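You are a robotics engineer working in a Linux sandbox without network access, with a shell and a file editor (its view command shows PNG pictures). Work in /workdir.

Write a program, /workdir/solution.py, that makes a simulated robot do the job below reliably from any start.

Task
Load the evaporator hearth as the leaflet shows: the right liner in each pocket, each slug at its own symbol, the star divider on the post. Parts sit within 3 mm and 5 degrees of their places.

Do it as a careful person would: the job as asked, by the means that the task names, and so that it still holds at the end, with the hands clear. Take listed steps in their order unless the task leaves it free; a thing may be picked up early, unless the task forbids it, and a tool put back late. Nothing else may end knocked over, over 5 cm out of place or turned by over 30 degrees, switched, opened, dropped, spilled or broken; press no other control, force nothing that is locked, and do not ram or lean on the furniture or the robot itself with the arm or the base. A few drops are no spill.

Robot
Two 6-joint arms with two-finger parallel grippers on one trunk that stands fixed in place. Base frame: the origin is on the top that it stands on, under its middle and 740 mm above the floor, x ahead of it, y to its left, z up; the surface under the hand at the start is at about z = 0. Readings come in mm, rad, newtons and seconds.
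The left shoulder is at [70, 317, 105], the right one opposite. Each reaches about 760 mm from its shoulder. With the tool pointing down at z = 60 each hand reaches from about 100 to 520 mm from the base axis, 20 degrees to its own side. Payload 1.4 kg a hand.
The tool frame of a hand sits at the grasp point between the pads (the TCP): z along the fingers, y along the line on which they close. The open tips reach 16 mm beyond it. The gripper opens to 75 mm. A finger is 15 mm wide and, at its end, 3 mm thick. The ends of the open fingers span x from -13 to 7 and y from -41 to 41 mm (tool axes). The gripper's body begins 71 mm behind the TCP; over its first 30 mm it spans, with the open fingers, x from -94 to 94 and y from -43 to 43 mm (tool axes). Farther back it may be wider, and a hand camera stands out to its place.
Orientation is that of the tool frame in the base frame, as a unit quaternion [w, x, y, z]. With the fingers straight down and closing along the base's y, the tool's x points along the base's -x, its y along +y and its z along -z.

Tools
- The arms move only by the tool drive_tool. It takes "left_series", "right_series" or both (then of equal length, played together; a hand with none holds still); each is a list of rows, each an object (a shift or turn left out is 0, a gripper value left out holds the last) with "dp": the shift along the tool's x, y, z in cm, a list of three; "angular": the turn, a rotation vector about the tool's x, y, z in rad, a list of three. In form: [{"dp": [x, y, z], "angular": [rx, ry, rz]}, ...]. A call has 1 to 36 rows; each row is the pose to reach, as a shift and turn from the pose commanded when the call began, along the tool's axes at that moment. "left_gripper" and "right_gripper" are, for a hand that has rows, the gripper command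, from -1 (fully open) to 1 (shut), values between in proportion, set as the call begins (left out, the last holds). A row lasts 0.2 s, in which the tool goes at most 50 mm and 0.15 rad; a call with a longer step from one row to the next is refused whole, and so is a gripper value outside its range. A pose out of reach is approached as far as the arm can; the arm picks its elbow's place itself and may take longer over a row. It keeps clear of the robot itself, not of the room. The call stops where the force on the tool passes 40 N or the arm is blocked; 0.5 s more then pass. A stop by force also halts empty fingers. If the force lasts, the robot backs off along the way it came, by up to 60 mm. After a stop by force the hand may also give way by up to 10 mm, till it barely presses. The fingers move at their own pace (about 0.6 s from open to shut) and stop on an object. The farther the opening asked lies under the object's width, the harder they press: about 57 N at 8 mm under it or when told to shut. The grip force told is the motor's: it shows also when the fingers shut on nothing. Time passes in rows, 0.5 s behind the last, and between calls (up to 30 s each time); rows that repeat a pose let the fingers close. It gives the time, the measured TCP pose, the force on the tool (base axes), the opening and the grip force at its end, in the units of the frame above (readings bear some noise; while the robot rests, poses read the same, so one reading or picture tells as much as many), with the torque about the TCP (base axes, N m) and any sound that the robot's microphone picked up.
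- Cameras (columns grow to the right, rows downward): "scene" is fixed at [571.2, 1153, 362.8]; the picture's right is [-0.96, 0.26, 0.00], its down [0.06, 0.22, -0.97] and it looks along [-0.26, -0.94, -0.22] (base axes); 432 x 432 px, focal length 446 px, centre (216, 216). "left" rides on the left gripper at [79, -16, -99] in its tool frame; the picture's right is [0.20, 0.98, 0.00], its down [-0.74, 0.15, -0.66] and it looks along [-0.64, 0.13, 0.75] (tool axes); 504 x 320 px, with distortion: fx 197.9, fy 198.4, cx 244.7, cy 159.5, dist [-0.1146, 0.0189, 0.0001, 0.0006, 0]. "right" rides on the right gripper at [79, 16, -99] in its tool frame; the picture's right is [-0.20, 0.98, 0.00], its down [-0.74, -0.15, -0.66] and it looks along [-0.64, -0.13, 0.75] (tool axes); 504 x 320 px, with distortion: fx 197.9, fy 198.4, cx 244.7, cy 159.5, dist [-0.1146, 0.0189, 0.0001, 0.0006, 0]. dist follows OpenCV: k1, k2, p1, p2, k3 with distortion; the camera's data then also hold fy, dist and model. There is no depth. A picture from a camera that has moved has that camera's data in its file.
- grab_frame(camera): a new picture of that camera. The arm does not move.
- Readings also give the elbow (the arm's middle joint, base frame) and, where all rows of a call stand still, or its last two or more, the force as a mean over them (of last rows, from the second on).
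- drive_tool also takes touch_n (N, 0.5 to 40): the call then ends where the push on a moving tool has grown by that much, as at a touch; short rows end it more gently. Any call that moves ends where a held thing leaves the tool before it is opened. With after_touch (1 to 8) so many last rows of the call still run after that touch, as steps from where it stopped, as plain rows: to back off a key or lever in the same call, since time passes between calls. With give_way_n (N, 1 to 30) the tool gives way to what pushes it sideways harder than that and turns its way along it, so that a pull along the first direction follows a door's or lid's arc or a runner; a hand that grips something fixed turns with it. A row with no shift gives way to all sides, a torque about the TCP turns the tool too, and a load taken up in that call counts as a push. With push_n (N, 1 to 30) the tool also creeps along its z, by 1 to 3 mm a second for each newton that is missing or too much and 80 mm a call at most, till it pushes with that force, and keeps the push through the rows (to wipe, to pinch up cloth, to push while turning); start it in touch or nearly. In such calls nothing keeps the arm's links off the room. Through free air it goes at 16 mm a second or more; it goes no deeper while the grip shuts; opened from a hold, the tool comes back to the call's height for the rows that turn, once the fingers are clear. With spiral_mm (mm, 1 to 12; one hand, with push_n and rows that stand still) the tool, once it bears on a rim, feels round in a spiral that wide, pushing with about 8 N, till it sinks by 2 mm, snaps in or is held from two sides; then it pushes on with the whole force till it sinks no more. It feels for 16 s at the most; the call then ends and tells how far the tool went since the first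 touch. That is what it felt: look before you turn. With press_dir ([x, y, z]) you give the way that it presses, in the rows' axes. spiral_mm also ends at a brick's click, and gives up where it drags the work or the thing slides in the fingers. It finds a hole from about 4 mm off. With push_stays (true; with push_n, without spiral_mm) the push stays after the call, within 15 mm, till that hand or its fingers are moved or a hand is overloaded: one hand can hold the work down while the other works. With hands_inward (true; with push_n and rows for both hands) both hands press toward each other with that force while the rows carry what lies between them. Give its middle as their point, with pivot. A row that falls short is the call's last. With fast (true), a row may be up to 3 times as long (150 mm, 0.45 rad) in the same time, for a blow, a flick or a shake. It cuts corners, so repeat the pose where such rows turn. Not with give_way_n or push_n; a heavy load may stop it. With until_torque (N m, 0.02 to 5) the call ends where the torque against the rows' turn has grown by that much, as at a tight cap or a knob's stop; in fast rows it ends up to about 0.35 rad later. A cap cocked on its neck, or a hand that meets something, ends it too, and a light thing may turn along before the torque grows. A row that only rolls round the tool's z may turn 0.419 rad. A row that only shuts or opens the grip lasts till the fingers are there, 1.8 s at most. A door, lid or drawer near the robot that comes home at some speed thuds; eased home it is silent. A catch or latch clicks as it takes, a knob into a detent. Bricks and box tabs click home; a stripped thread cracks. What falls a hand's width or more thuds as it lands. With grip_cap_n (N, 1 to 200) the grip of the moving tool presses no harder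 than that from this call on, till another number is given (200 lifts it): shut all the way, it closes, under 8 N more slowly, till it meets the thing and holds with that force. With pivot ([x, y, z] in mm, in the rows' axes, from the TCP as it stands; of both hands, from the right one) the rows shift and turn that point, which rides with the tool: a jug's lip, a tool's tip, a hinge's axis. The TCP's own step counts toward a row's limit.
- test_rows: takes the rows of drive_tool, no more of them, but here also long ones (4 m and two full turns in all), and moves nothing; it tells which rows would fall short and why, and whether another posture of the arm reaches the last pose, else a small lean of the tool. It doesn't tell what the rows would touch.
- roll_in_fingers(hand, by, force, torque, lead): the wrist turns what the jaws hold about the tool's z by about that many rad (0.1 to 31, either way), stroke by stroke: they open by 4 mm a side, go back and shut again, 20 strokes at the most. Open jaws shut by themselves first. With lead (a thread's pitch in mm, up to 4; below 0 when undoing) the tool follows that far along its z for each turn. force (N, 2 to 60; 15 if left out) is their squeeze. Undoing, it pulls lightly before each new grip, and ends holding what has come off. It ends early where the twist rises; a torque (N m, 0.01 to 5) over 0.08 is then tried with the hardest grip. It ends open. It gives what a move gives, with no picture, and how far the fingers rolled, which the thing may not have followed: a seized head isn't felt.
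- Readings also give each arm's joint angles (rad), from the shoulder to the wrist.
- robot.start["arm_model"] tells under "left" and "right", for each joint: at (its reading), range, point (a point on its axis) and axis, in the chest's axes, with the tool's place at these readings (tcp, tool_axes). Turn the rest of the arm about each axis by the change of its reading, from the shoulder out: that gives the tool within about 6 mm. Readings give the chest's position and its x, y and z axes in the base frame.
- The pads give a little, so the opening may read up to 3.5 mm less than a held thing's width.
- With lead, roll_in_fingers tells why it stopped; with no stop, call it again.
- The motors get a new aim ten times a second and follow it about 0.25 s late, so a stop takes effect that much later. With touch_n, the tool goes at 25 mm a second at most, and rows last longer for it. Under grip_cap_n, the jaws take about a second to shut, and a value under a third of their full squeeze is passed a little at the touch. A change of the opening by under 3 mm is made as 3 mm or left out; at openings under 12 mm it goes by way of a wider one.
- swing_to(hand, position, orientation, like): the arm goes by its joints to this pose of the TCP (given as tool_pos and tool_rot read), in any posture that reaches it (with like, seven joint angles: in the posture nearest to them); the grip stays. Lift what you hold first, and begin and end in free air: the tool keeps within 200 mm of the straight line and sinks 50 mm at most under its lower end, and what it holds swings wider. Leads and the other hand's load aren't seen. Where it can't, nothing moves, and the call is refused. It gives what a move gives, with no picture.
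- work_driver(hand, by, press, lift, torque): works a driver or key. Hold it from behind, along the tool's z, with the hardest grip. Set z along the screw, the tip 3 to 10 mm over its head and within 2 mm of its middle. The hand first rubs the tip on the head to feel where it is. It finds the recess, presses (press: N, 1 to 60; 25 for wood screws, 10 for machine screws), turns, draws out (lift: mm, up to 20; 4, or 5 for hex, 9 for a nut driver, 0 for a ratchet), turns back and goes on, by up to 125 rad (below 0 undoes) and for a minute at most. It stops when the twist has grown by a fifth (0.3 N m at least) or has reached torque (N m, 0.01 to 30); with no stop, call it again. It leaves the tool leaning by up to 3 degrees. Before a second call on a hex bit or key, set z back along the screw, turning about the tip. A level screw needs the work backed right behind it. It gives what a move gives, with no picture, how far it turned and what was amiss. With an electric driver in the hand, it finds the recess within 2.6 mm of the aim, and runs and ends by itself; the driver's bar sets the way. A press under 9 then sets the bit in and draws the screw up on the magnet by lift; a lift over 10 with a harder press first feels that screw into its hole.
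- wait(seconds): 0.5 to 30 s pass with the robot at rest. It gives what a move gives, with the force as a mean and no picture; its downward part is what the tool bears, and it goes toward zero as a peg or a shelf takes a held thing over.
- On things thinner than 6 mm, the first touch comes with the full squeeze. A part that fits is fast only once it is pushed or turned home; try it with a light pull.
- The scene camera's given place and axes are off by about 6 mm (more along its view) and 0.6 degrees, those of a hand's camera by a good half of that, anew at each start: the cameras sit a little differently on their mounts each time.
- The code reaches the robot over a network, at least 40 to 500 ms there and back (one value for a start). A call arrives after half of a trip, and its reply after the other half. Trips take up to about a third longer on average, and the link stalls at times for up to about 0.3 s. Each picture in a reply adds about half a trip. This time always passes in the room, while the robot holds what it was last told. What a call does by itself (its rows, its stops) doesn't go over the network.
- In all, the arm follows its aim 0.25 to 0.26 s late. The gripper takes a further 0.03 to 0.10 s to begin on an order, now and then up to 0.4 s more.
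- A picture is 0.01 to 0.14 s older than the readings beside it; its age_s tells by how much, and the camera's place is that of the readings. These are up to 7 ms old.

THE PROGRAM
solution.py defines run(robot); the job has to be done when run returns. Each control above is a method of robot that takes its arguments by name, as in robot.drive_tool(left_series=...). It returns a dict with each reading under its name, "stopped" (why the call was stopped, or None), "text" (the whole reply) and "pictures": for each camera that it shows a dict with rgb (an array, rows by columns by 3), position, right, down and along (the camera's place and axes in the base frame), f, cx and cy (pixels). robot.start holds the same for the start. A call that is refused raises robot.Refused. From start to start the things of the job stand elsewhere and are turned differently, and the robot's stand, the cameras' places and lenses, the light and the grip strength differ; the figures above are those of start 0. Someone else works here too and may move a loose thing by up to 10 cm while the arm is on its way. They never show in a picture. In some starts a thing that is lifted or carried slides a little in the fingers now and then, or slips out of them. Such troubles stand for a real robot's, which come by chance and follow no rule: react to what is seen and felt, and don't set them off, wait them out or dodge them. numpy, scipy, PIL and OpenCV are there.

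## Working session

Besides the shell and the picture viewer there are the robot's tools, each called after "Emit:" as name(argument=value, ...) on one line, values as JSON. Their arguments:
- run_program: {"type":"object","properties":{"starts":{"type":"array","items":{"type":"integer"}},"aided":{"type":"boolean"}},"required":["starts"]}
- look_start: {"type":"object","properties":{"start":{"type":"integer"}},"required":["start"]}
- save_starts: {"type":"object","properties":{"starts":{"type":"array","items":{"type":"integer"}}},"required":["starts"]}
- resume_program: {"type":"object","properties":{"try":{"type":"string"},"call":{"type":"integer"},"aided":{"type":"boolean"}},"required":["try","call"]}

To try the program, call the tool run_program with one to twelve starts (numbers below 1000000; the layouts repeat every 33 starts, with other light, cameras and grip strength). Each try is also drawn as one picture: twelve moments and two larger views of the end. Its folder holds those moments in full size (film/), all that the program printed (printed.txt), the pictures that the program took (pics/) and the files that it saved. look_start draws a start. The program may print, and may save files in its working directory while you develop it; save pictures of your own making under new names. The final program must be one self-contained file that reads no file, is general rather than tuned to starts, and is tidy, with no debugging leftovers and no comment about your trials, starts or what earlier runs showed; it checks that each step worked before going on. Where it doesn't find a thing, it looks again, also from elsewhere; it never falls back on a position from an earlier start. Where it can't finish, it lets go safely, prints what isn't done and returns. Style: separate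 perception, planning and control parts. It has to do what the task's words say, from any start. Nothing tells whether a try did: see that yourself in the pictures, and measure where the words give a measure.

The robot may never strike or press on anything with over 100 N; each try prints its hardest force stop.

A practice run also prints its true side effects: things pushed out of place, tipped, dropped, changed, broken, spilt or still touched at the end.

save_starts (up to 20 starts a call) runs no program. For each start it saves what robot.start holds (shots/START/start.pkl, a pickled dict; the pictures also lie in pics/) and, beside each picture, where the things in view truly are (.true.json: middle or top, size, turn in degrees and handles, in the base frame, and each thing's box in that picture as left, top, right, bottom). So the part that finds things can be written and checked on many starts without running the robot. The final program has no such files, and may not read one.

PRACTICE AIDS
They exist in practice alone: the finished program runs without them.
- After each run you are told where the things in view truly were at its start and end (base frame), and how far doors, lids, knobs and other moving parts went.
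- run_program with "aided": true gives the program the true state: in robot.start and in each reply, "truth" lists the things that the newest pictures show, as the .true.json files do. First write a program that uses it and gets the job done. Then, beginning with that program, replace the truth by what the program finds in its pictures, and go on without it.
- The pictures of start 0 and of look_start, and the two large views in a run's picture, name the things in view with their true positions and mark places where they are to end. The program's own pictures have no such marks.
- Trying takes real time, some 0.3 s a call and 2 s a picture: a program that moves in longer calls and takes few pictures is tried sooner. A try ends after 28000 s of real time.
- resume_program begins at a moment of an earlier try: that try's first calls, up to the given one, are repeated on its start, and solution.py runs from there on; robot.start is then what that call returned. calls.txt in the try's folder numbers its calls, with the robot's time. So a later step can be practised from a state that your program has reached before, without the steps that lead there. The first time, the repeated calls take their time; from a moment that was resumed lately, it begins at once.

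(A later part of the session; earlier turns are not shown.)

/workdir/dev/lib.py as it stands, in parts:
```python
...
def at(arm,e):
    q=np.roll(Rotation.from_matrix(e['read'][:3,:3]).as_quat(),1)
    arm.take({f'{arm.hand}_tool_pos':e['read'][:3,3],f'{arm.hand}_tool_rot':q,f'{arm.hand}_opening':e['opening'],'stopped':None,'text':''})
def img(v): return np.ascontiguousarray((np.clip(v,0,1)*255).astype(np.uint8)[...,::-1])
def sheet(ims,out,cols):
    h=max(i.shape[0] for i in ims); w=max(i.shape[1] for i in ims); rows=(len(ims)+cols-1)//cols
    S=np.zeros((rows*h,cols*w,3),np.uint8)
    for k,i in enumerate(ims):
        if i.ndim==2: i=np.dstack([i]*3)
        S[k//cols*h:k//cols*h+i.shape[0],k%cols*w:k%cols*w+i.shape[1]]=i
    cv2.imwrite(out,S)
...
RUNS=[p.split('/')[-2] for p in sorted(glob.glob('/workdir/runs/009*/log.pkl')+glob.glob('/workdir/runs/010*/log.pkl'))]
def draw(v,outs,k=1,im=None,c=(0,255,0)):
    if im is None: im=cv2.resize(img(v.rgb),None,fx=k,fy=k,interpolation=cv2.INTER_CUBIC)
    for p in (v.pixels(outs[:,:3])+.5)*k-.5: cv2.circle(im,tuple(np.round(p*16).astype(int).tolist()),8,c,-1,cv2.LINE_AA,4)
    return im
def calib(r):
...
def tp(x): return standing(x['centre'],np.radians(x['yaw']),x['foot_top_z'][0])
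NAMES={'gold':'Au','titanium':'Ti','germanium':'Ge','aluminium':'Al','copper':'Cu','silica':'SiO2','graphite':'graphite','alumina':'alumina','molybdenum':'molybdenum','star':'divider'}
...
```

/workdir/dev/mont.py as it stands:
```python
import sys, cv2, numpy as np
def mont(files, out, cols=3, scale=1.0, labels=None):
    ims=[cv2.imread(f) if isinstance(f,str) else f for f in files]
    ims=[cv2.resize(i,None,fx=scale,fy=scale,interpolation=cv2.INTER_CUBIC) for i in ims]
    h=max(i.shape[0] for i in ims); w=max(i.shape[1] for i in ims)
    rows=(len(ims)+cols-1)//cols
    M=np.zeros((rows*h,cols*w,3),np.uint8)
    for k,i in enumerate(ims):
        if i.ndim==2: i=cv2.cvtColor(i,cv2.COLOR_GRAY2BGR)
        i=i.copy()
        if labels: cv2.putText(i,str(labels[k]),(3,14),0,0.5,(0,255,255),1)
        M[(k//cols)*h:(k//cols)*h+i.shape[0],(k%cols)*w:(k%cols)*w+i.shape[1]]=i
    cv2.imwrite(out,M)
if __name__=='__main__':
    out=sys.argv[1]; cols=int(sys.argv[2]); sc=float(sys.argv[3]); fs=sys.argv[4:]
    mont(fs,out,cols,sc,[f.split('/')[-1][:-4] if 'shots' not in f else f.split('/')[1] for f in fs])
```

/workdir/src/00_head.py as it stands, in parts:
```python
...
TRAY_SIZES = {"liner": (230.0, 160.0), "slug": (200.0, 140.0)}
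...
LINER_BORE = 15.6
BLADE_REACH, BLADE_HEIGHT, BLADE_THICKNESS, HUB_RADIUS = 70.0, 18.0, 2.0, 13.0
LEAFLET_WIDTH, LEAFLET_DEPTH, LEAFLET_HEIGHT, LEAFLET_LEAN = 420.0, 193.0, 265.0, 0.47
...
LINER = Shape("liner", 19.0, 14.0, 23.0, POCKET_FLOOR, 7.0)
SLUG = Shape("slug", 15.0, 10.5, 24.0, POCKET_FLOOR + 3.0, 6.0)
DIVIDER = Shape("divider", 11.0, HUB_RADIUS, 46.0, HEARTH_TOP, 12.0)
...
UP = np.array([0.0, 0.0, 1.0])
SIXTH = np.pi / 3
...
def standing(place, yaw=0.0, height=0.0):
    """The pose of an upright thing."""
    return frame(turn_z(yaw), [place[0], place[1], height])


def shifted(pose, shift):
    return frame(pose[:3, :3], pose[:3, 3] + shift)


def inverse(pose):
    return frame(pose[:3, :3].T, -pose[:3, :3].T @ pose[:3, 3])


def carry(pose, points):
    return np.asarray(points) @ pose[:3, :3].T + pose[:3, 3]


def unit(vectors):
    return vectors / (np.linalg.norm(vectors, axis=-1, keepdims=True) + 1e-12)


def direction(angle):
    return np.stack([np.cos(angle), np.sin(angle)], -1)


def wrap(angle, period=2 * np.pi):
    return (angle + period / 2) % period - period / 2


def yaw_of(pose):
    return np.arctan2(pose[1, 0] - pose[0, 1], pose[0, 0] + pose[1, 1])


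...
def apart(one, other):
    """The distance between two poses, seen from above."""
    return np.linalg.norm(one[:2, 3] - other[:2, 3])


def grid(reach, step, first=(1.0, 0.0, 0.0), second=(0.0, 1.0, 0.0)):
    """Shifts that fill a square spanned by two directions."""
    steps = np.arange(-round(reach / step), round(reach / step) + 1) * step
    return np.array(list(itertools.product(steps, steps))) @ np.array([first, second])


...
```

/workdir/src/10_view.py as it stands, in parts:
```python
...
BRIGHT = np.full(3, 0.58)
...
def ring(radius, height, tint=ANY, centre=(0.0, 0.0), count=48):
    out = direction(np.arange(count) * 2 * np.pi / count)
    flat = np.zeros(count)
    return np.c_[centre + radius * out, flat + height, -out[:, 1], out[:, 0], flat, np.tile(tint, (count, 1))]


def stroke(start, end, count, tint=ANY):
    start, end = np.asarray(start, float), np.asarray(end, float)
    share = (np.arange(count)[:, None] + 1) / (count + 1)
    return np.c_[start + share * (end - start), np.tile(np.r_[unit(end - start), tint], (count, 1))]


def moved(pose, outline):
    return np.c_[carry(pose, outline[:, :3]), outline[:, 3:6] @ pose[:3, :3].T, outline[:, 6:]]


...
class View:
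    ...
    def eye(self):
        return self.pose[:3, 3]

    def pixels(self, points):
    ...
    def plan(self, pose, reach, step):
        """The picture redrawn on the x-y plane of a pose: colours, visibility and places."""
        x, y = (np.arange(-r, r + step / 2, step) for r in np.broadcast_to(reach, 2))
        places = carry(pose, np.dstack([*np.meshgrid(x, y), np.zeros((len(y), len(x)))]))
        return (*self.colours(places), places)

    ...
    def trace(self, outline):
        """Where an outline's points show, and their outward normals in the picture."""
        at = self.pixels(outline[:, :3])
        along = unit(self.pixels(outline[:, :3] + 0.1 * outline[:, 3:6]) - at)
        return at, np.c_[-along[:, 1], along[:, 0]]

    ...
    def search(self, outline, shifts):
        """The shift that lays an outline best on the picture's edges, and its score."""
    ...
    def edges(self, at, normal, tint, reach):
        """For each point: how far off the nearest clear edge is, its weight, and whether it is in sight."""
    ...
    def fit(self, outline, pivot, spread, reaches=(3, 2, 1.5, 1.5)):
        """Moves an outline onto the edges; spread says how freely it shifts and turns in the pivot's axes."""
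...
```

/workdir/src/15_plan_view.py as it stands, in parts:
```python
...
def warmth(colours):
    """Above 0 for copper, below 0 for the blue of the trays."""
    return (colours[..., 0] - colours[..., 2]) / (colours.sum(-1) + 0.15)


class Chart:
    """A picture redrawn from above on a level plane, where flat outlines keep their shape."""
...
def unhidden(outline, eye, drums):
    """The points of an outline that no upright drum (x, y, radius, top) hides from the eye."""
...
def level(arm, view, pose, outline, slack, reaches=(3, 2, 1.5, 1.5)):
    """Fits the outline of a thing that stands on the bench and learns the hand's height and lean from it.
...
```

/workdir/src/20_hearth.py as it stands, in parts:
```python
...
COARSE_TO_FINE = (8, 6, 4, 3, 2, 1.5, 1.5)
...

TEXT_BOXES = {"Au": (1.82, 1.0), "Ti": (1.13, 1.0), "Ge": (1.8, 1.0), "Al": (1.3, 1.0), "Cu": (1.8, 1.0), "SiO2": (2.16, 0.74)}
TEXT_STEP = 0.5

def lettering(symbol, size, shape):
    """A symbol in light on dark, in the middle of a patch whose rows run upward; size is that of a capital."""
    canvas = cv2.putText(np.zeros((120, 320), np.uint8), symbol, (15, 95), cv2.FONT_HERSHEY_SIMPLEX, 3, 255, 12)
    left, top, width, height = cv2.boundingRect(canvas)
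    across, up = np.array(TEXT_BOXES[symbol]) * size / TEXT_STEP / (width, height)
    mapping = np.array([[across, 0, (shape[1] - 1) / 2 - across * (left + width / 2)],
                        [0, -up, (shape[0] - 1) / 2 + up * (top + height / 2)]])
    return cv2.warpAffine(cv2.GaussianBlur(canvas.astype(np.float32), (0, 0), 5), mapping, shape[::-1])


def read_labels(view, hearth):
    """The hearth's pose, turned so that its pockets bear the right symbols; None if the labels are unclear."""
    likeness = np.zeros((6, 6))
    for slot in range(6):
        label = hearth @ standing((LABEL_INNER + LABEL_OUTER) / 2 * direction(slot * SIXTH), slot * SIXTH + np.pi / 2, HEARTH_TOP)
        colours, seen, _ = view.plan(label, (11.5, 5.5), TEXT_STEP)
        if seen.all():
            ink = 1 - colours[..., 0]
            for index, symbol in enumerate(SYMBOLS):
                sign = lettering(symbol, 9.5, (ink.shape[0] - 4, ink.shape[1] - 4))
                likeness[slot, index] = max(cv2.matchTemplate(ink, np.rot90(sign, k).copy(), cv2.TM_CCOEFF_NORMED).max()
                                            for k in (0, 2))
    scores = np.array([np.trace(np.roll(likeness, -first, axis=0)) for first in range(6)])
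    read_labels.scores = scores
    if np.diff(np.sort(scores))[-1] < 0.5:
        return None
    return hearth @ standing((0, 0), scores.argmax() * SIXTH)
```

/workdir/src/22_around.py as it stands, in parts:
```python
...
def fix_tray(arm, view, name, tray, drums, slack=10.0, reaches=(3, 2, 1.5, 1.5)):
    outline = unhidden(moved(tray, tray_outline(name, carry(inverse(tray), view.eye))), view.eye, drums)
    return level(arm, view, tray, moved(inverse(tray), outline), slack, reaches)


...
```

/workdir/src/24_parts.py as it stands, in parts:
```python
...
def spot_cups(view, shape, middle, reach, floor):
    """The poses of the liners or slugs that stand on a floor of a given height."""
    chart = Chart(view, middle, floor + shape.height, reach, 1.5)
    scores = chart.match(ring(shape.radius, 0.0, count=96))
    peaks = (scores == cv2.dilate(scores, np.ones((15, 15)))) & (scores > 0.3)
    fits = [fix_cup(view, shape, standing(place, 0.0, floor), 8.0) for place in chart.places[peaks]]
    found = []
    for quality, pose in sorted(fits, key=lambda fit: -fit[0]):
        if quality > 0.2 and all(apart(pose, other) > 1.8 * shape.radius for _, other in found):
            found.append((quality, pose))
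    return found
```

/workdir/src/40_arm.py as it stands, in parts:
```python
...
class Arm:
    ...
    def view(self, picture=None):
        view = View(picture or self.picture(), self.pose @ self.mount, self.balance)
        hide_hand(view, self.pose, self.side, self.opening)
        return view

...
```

View /workdir/view/a.png

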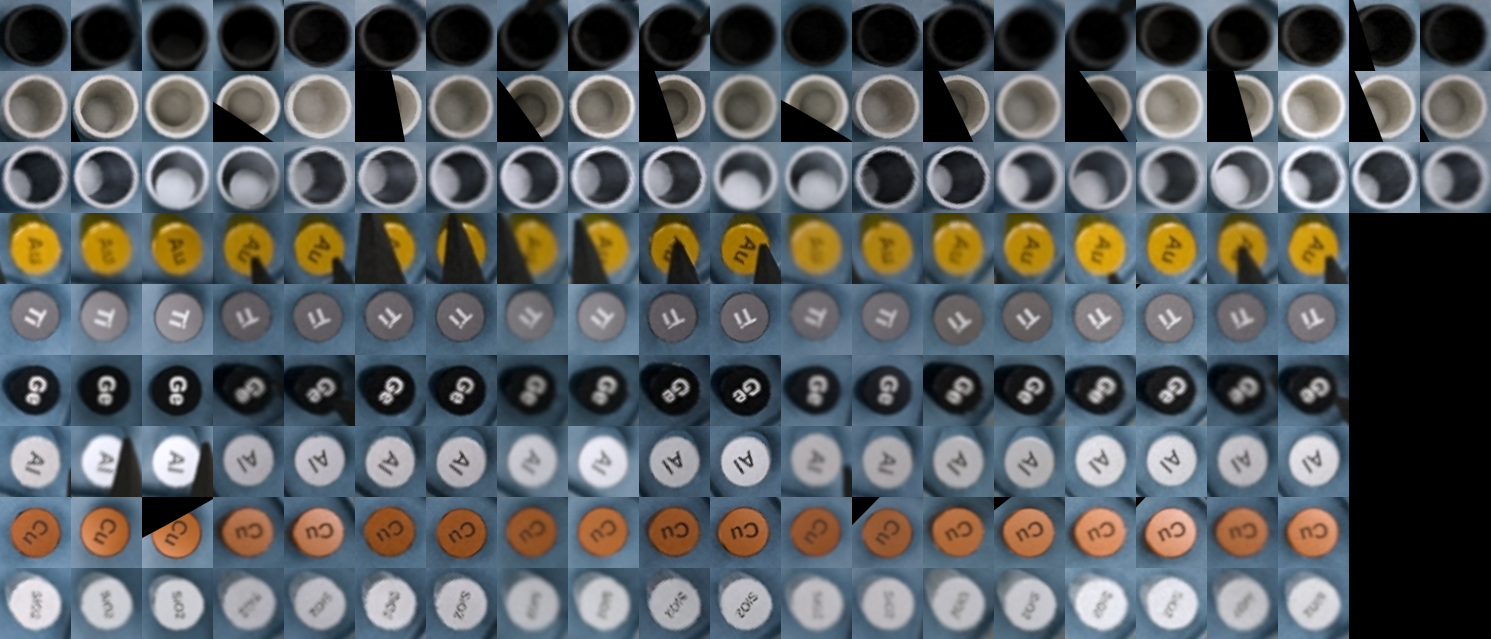

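```bash
cd /workdir && python3 - <<'EOF'
s=open('src/20_hearth.py').read()
s=s.replace('''TEXT_BOXES = {"Au": (1.82, 1.0), "Ti": (1.13, 1.0), "Ge": (1.8, 1.0), "Al": (1.3, 1.0), "Cu": (1.8, 1.0), "SiO2": (2.16, 0.74)}''','''TEXT_WIDTHS = {"Au": 1.82, "Ti": 1.13, "Ge": 1.8, "Al": 1.3, "Cu": 1.8, "SiO2": 2.92}  # in heights of a capital''')
s=s.replace("def lettering(symbol, size, shape):","def lettering(symbol, box, shape):").replace("in the middle of a patch whose rows run upward; size is that of a capital.","as large as fits a box, in the middle of a patch whose rows run upward.")
s=s.replace("    across, up = np.array(TEXT_BOXES[symbol]) * size / TEXT_STEP / (width, height)","    size = np.array([TEXT_WIDTHS[symbol], 1.0])\n    across, up = size * np.min(box / size) / TEXT_STEP / (width, height)")
s=s.replace("lettering(symbol, 9.5,","lettering(symbol, (20.5, 9.5),")
open('src/20_hearth.py','w').write(s)
s=open('src/24_parts.py').read()
s=s.replace("if quality > 0.2 and all(apart(pose, other) > 1.8 * shape.radius for _, other in found):\n            found.append((quality, pose))","if quality > 0.5 and all(apart(pose, other) > 1.8 * shape.radius for other in found):\n            found.append(pose)").replace("(scores > 0.3)","(scores > 0.33)")
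s+='''def stamp_likeness(view, top, symbol):
    """How much the dark print on a slug's top looks like a symbol, whichever way it is turned."""
    best = -1.0
    for yaw in np.arange(36) * np.pi / 18:
        colours, _, places = view.plan(top @ standing((0, 0), yaw), (11.0, 7.5), TEXT_STEP)
        ink = 1 - colours.mean(2)
        ink[np.linalg.norm(places - top[:3, 3], axis=2) > 11] = np.percentile(ink, 25)
        sign = lettering(symbol, (18.5, 11.5), (ink.shape[0] - 6, ink.shape[1] - 6))
        best = max(best, cv2.matchTemplate(ink, sign, cv2.TM_CCOEFF_NORMED).max())
    return best


def kind_of(view, shape, pose):
    """Which liner or slug stands at a pose; None if it is none of them or not in full sight."""
    top = pose @ standing((0, 0), 0.0, shape.height)
    radii = (17.3, 11.5) if shape is LINER else (11.5, 4.0)
    (outer, inner), seen = view.colours(np.array([carry(top, ring(radius, 0.0)[:, :3]) for radius in radii]))
    if seen.mean() < 0.9:
        return None
    face = np.median(outer, axis=0)
    dark, light = np.percentile(inner.mean(1), (15, 85)) / (face.mean() + 0.01)
    kind_of.f = [face.mean(), warmth(face), dark, light, np.median(warmth(inner)), (face[1] - face[2]) / (face[0] - face[2] + 1e-6)]
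    if shape is LINER:
        if np.median(inner) < 0.1 and face.mean() < 0.22:
            return "graphite"
        return "alumina" if np.median(warmth(inner)) + 0.1 * dark > 0.06 else "molybdenum"
    if warmth(face) > 0.1:
        return "Au" if face[1] - face[2] > 0.6 * (face[0] - face[2]) else "Cu"
    if light > 1.15:
        return "Ge" if light > 3 else "Ti"
    kind_of.f[5] = stamp_likeness(view, top, "Al") - stamp_likeness(view, top, "SiO2")
    return max(("Al", "SiO2"), key=lambda symbol: stamp_likeness(view, top, symbol))


'''
open('src/24_parts.py','w').write(s)
EOF
cat > /tmp/t.py <<'EOF'
exec(open('/workdir/dev/lib.py').read())
ims=[]; D={}; n0=0
for r in RUNS:
    d,L,H,T=calib(r)
    for e in d['log'][3:]:
        at(L,e); v=L.view(e['pic']); n=e['tag']
        if n in TRAY_SIZES:
            p=fix_tray(L,v,n,tp(T[n+' tray']),[(*H[:2,3],88,56)],30,COARSE_TO_FINE[1:])
            M=p@inverse(tp(T[n+' tray'])); sh=LINER if n=='liner' else SLUG
            tr=[(NAMES[x['name'].split()[0]],M@tp(x)) for x in T.values() if x['name'].endswith(n)]
            for f in spot_cups(v,sh,p[:2,3],140,4):
                k,t=min(tr,key=lambda a:apart(a[1],f)); g=kind_of(v,sh,f)
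                if apart(t,f)>15: k='X'
                else: n0+=1
                if g: D.setdefault(k,[]).append(kind_of.f)
                if g and g!=k: print(r,k,g)
    if e['tag']=='star':
        S=tp([x for x in e['truth'] if x['name']=='star divider'][0]); c=v.pixels(S[:3,3]+[0,0,15]).astype(int)
        if len(ims)<6 and c[1]>55: ims.append(cv2.resize(img(v.rgb)[max(0,c[1]-75):c[1]+50,c[0]-83:c[0]+83],None,fx=3,fy=3,interpolation=cv2.INTER_CUBIC))
print(n0)
for k,a in D.items(): print(k,len(a),np.min(a,0),np.max(a,0))
sheet(ims,'view/a.png',3)
EOF
python3 /tmp/t.py
```

```text
010_start39 graphite molybdenum
010_start41 graphite molybdenum
010_start41 graphite molybdenum
010_start59 graphite molybdenum
010_start59 graphite molybdenum
010_start63 graphite molybdenum
010_start63 graphite molybdenum
010_start63 graphite molybdenum
010_start63 graphite molybdenum
010_start64 graphite molybdenum
246
alumina 12 [ 0.69 -0.    0.3   0.52  0.04 -5.85] [0.97 0.01 0.55 0.69 0.05 5.82]
graphite 61 [ 0.1  -0.07  0.    0.02 -0.01 -0.73] [0.26 0.   0.09 0.41 0.03 1.11]
molybdenum 44 [ 0.65 -0.03  0.12  0.37 -0.07  0.6 ] [ 0.99 -0.01  0.36  1.06 -0.03  1.25]
Au 11 [0.4  0.35 0.59 0.88 0.41 0.7 ] [0.52 0.48 0.74 0.96 0.49 0.74]
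Cu 18 [0.33 0.16 0.53 0.93 0.16 0.33] [0.69 0.39 0.77 1.04 0.35 0.42]
Ge 19 [ 0.04 -0.07  2.14  4.75 -0.    0.37] [ 0.12 -0.01  4.33 12.18  0.01  1.07]
Al 18 [ 0.67 -0.02  0.31  0.9  -0.01  0.34] [ 0.97 -0.    0.73  1.03  0.    0.5 ]
SiO2 19 [ 0.7  -0.01  0.59  0.97 -0.01 -0.28] [ 0.92 -0.    0.86  1.01 -0.   -0.04]
Ti 19 [  0.35  -0.02   0.97   1.49  -0.01 -21.31] [ 0.57  0.02  1.33  1.94  0.   14.33]
```

View /workdir/view/a.png

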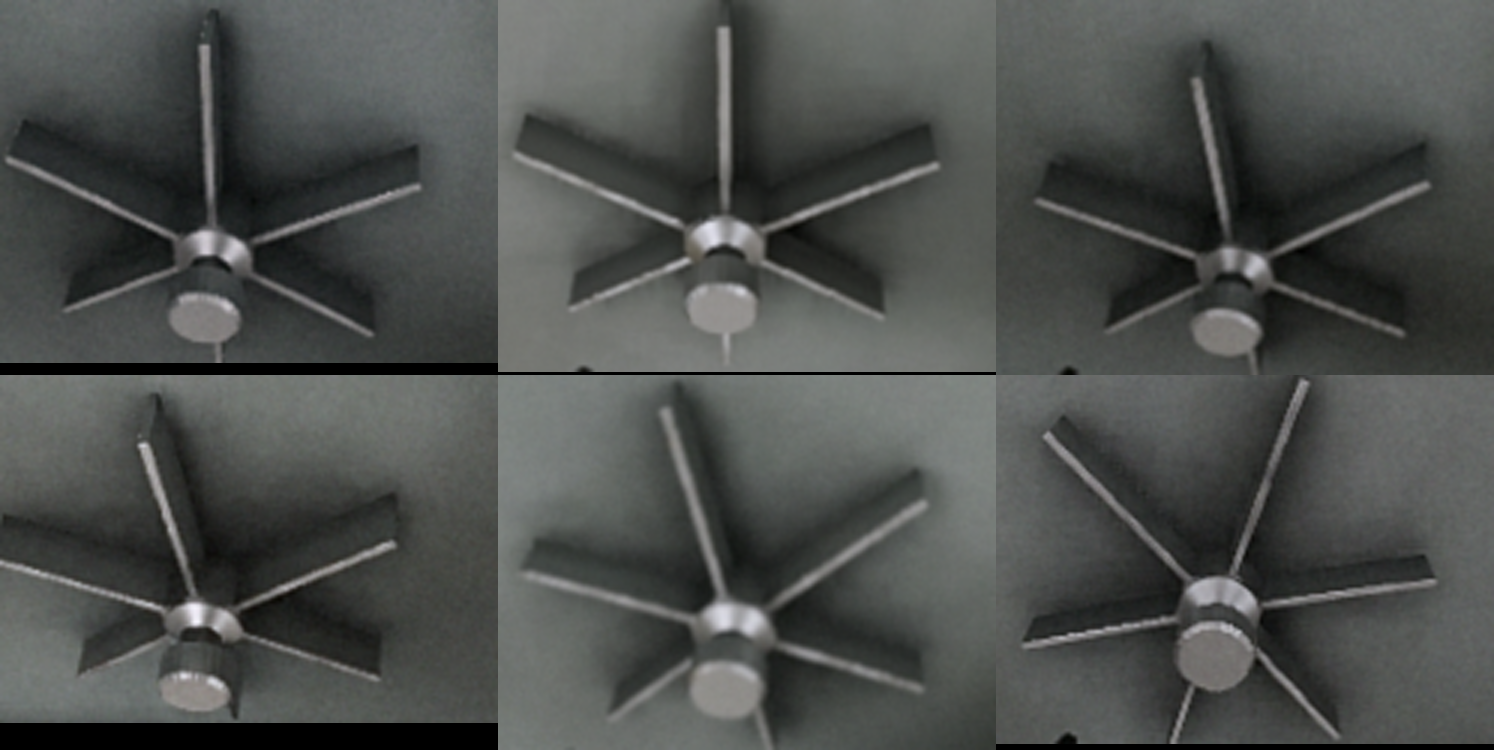

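```bash
cd /workdir && python3 - <<'EOF'
s=open('src/24_parts.py').read()
a=s.index("    face = np.median(outer, axis=0)")
s=s[:a]+'''    face = np.median(outer, axis=0)
    if shape is LINER:
        if face.mean() < 0.42:
            return "graphite"
        return "alumina" if np.median(warmth(inner)) > warmth(face) + 0.012 else "molybdenum"
    if warmth(face) > 0.08:
        return "Au" if face[1] - face[2] > 0.58 * (face[0] - face[2]) else "Cu"
    if np.percentile(inner.mean(1), 85) > 1.25 * face.mean():
        return "Ge" if face.mean() < 0.22 else "Ti"
    return "Al" if stamp_likeness(view, top, "Al") > stamp_likeness(view, top, "SiO2") + 0.12 else "SiO2"


def blade_tops():
    half = BLADE_THICKNESS / 2
    corners = np.c_[[[HUB_RADIUS + 3, -half], [BLADE_REACH, -half], [BLADE_REACH, half], [HUB_RADIUS + 3, half]], [BLADE_HEIGHT] * 4]
    top = np.vstack([stroke(start, end, count, BRIGHT) for start, end, count in zip(corners, corners[1:], (12, 3, 12))])
    return np.vstack([moved(standing((0, 0), index * SIXTH), top) for index in range(6)])


def divider_outline(eye):
    """The divider's edges in its own frame: the bright tops of blades and knob, and the blades' dark ends."""
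    pieces = [blade_tops(), ring(KNOB_RADIUS, DIVIDER.height, BRIGHT, count=24)]
    for x, y in direction(np.arange(6) * SIXTH):
        side = np.dot(unit(eye[:2] - BLADE_REACH * np.array([x, y])), (-y, x))
        ends = [(BLADE_REACH * x, BLADE_REACH * y, z) for z in (0.0, BLADE_HEIGHT)]
        if abs(side) > 0.4:
            pieces.append(stroke(*ends[::-int(np.sign(side))], 5, -BRIGHT))
    return unhidden(np.vstack(pieces), eye, [(0.0, 0.0, DIVIDER.radius, DIVIDER.height)])


def spot_divider(view, middle, reach, floor, away=()):
    """The score and the pose of the best six-pointed star in a picture, away from some places (x, y, radius)."""
    chart = Chart(view, middle, floor + BLADE_HEIGHT, reach, 2.5)
    bonus = -sum(np.linalg.norm(chart.places[..., :2] - (x, y), axis=2) < radius for x, y, radius in away)
    score, rough = chart.best(blade_tops(), np.arange(15) * SIXTH / 15, bonus)
    rough = shifted(rough, floor * UP)
    outline = divider_outline(carry(inverse(rough), view.eye))
    sight = np.r_[unit(rough[:2, 3] - view.eye[:2]), 0.0]
    shifts = grid(24, 2.0, sight, 0.3 * np.cross(UP, sight))
    turned = [rough @ standing((0, 0), yaw) for yaw in np.linspace(-0.07, 0.07, 5)]
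    (shift, _), pose = max(((view.search(moved(pose, outline), shifts), pose) for pose in turned), key=lambda found: found[0][1])
    return score, shifted(pose, shift)


KNOB_RADIUS = 10.5
'''
open('src/24_parts.py','w').write(s)
EOF
cat > /tmp/t.py <<'EOF'
exec(open('/workdir/dev/lib.py').read())
ims=[]; S=[]
def err(p,t,per=2*np.pi): return np.r_[p[:2,3]-t[:2,3],np.degrees(wrap(yaw_of(p)-yaw_of(t),per))].round(0)
for r in RUNS:
    d,L,H,T=calib(r); s=r[-2:]
    for i,e in enumerate(d['log']):
        at(L,e); v=L.view(e['pic']); n=e['tag']
        t=([tp(x) for x in e['truth'] if x['name']=='star divider']+[tp(T['star divider'])])[0]
        if n=='sweep':
            sc,p=spot_divider(v,(300,100),500,0); s+=f' {sc:.2f}'+('' if apart(p,t)<50 else 'X')
        if n=='star':
            sc,p=spot_divider(v,t[:2,3],200,0); p=level(L,v,p,divider_outline(carry(inverse(p),v.eye)),3,COARSE_TO_FINE[2:])
            if p is None: s+=' FAIL'; continue
            s+=f' | {sc:.2f} {err(p,t,SIXTH)} q{level.fit.quality:.2f} {np.degrees(L.lean[:2])} {L.rise:.1f}'; S.append((v,p))
    if n=='star':
        c=v.pixels(p[:3,3]+[0,0,15]).astype(int)*3
        if len(ims)<6 and c[1]>165: ims.append(draw(v,moved(p,divider_outline(carry(inverse(p),v.eye))),3)[max(0,c[1]-225):c[1]+150,c[0]-249:c[0]+249])
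    print(s)
sheet(ims,'view/a.png',3)
for name,vals in dict(BLADE_HEIGHT=(15,16,17,18,19,20),KNOB_RADIUS=(9.5,10,10.5,11),BLADE_THICKNESS=(1.5,2,2.5,3)).items():
    old=globals()[name]; o=[]
    for x in vals:
        globals()[name]=x; q=[]
        for v,p in S[1::2]:
            ol=moved(p,divider_outline(carry(inverse(p),v.eye))); f=v.fit(ol,p,[5,5,5,.05,.05,.05]); ol=moved(f.motion,ol); a,nn=v.trace(ol); off,w,se=v.edges(a,nn,ol[:,6:],2); q.append(np.sqrt((w*off**2).sum()/w.sum()))
        o.append((x,round(float(np.mean(q)),3)))
    globals()[name]=old; print(name,o)
EOF
python3 /tmp/t.py
```

```text
t0 0.46X 0.66 0.63 | 0.67 [-10. -12.  -2.] q0.78 [-0.38  3.52] -6.4 | 0.65 [ -7. -13.  -2.] q0.84 [-0.22  3.46] -8.5
39 0.56X 0.66 0.60 | 0.62 [ 1. -3.  1.] q0.64 [3.98 1.9 ] -4.6 | 0.66 [-4. -6.  1.] q0.87 [3.75 2.66] -6.5
41 0.49X 0.67 0.65
43 0.48X 0.68 0.67 | 0.71 [-2. -7. -2.] q0.70 [-2.42  2.29] -6.0 | 0.71 [ 2. -8. -1.] q0.75 [-2.11  2.36] -8.3
45 0.51X 0.59 0.62 | 0.75 [ -5. -13.   1.] q0.70 [1.13 3.95] -9.7 | 0.77 [ -7. -13.   1.] q0.78 [1.34 4.17] -12.3
52 0.51X 0.66 0.50X | 0.78 [ -2. -11.  -4.] q0.51 [-0.81  2.57] -6.6 | 0.76 [ 0. -9. -5.] q0.71 [-1.13  3.14] -7.9
55 0.43X 0.58 0.74 | 0.73 [-3. -3.  2.] q0.90 [2.14 2.18] -3.2 | 0.67 [-6. -6.  2.] q0.90 [2.16 1.99] -3.9
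58 0.44X 0.71 0.74 | 0.75 [-7. -8. -1.] q0.53 [-0.76  2.58] -7.2 | 0.74 [-5. -9. -0.] q0.70 [-0.46  2.54] -8.1
59 0.51X 0.58 0.51 | 0.68 [14. 11.  4.] q0.51 [ 0.65 -1.42] -3.2 | 0.64 [3. 3. 3.] q0.78 [ 1.32 -0.42] -7.2
63 0.48X 0.66 0.66 | 0.77 [ 5. 16.  1.] q0.72 [ 5.79 -2.73] -0.1 | 0.79 [ 3. 15.  0.] q0.85 [ 5.38 -2.59] 1.1
64 0.47X 0.67 0.62 | 0.75 [ -2. -10.  -1.] q0.54 [-1.88  2.28] -5.9 | 0.78 [ 0. -9. -2.] q0.73 [-1.92  2.12] -7.7
BLADE_HEIGHT [(15, 0.727), (16, 0.716), (17, 0.652), (18, 0.637), (19, 0.708), (20, 0.722)]
KNOB_RADIUS [(9.5, 0.694), (10, 0.639), (10.5, 0.637), (11, 0.689)]
BLADE_THICKNESS [(1.5, 0.869), (2, 0.637), (2.5, 0.517), (3, 0.454)]
```

View /workdir/view/a.png

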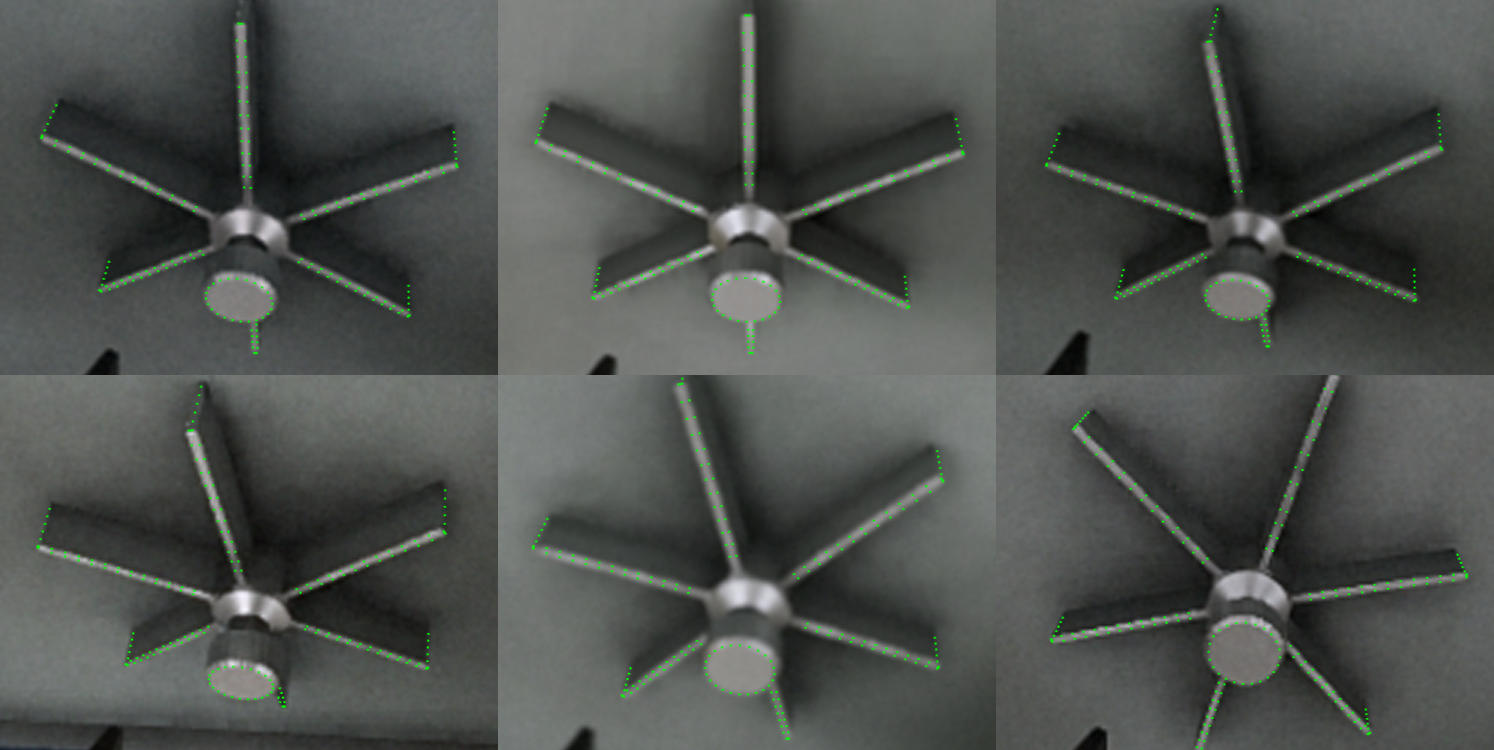

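```bash
cd /workdir && sed -i 's/= 70.0, 18.0, 2.0, 13.0/= 70.0, 18.0, 2.8, 13.0/' src/00_head.py && cat > /tmp/t.py <<'EOF'
exec(open('/workdir/dev/lib.py').read())
S=[]
for r in RUNS:
    d,L,H,T=calib(r)
    for i,e in enumerate(d['log']):
        at(L,e); v=L.view(e['pic']); n=e['tag']
        t=([tp(x) for x in e['truth'] if x['name']=='star divider']+[tp(T['star divider'])])[0]
        if n=='star':
            sc,p=spot_divider(v,t[:2,3],200,0); p=level(L,v,p,divider_outline(carry(inverse(p),v.eye)),3,COARSE_TO_FINE[2:]); S.append((v,p,L.rise))
print(T['star divider'],np.mean([s[2] for s in S[1::2]]))
for BLADE_HEIGHT in (16,17,18,19,20):
  for KNOB_RADIUS in (10,10.5,11):
    q=[]
    for v,p,_ in S[1::2]:
        ol=moved(p,divider_outline(carry(inverse(p),v.eye))); f=v.fit(ol,p,[9,9,9,.05,.05,.05],(4,3,2,2,1.5,1.5)); ol=moved(f.motion,ol); a,nn=v.trace(ol); off,w,se=v.edges(a,nn,ol[:,6:],2)
        e=carry(inverse(f.motion@p),v.eye); kn=ol[:,2]>ol[:,2].max()-3; en=ol[:,6]<0
        q.append([np.sqrt((w*off**2).sum()/w.sum()),e[2]-v.eye[2],np.average(off[kn],weights=w[kn]),np.average(off[en],weights=w[en])])
    print(BLADE_HEIGHT,KNOB_RADIUS,np.mean(q,0)*[10,1,1,1])
EOF
python3 /tmp/t.py
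```

```text
{'name': 'star divider', 'centre': [248.0, -193.0, 23.0], 'size': [140.0, 122.0, 46.0], 'yaw': 37.0, 'tilt': 0, 'foot_top_z': [0.0, 46.0]} -6.893843447630242
16 10 [ 4.79 -1.08 -0.28  0.41]
16 10.5 [ 5.13 -1.08 -0.64  0.41]
16 11 [ 6.03 -0.8  -0.82  0.36]
17 10 [ 4.16 -0.49  0.18  0.33]
17 10.5 [ 4.42 -0.28 -0.05  0.37]
17 11 [ 5.25  0.11 -0.18  0.24]
18 10 [ 4.28 -0.24  0.59  0.15]
18 10.5 [4.77 0.03 0.55 0.21]
18 11 [5.31 0.48 0.5  0.29]
19 10 [5.98 0.69 1.28 0.15]
19 10.5 [5.29 0.67 0.94 0.15]
19 11 [4.78 1.02 0.58 0.18]
20 10 [6.39 1.61 1.34 0.11]
20 10.5 [5.47 1.77 0.98 0.13]
20 11 [4.77 2.29 0.64 0.22]
```

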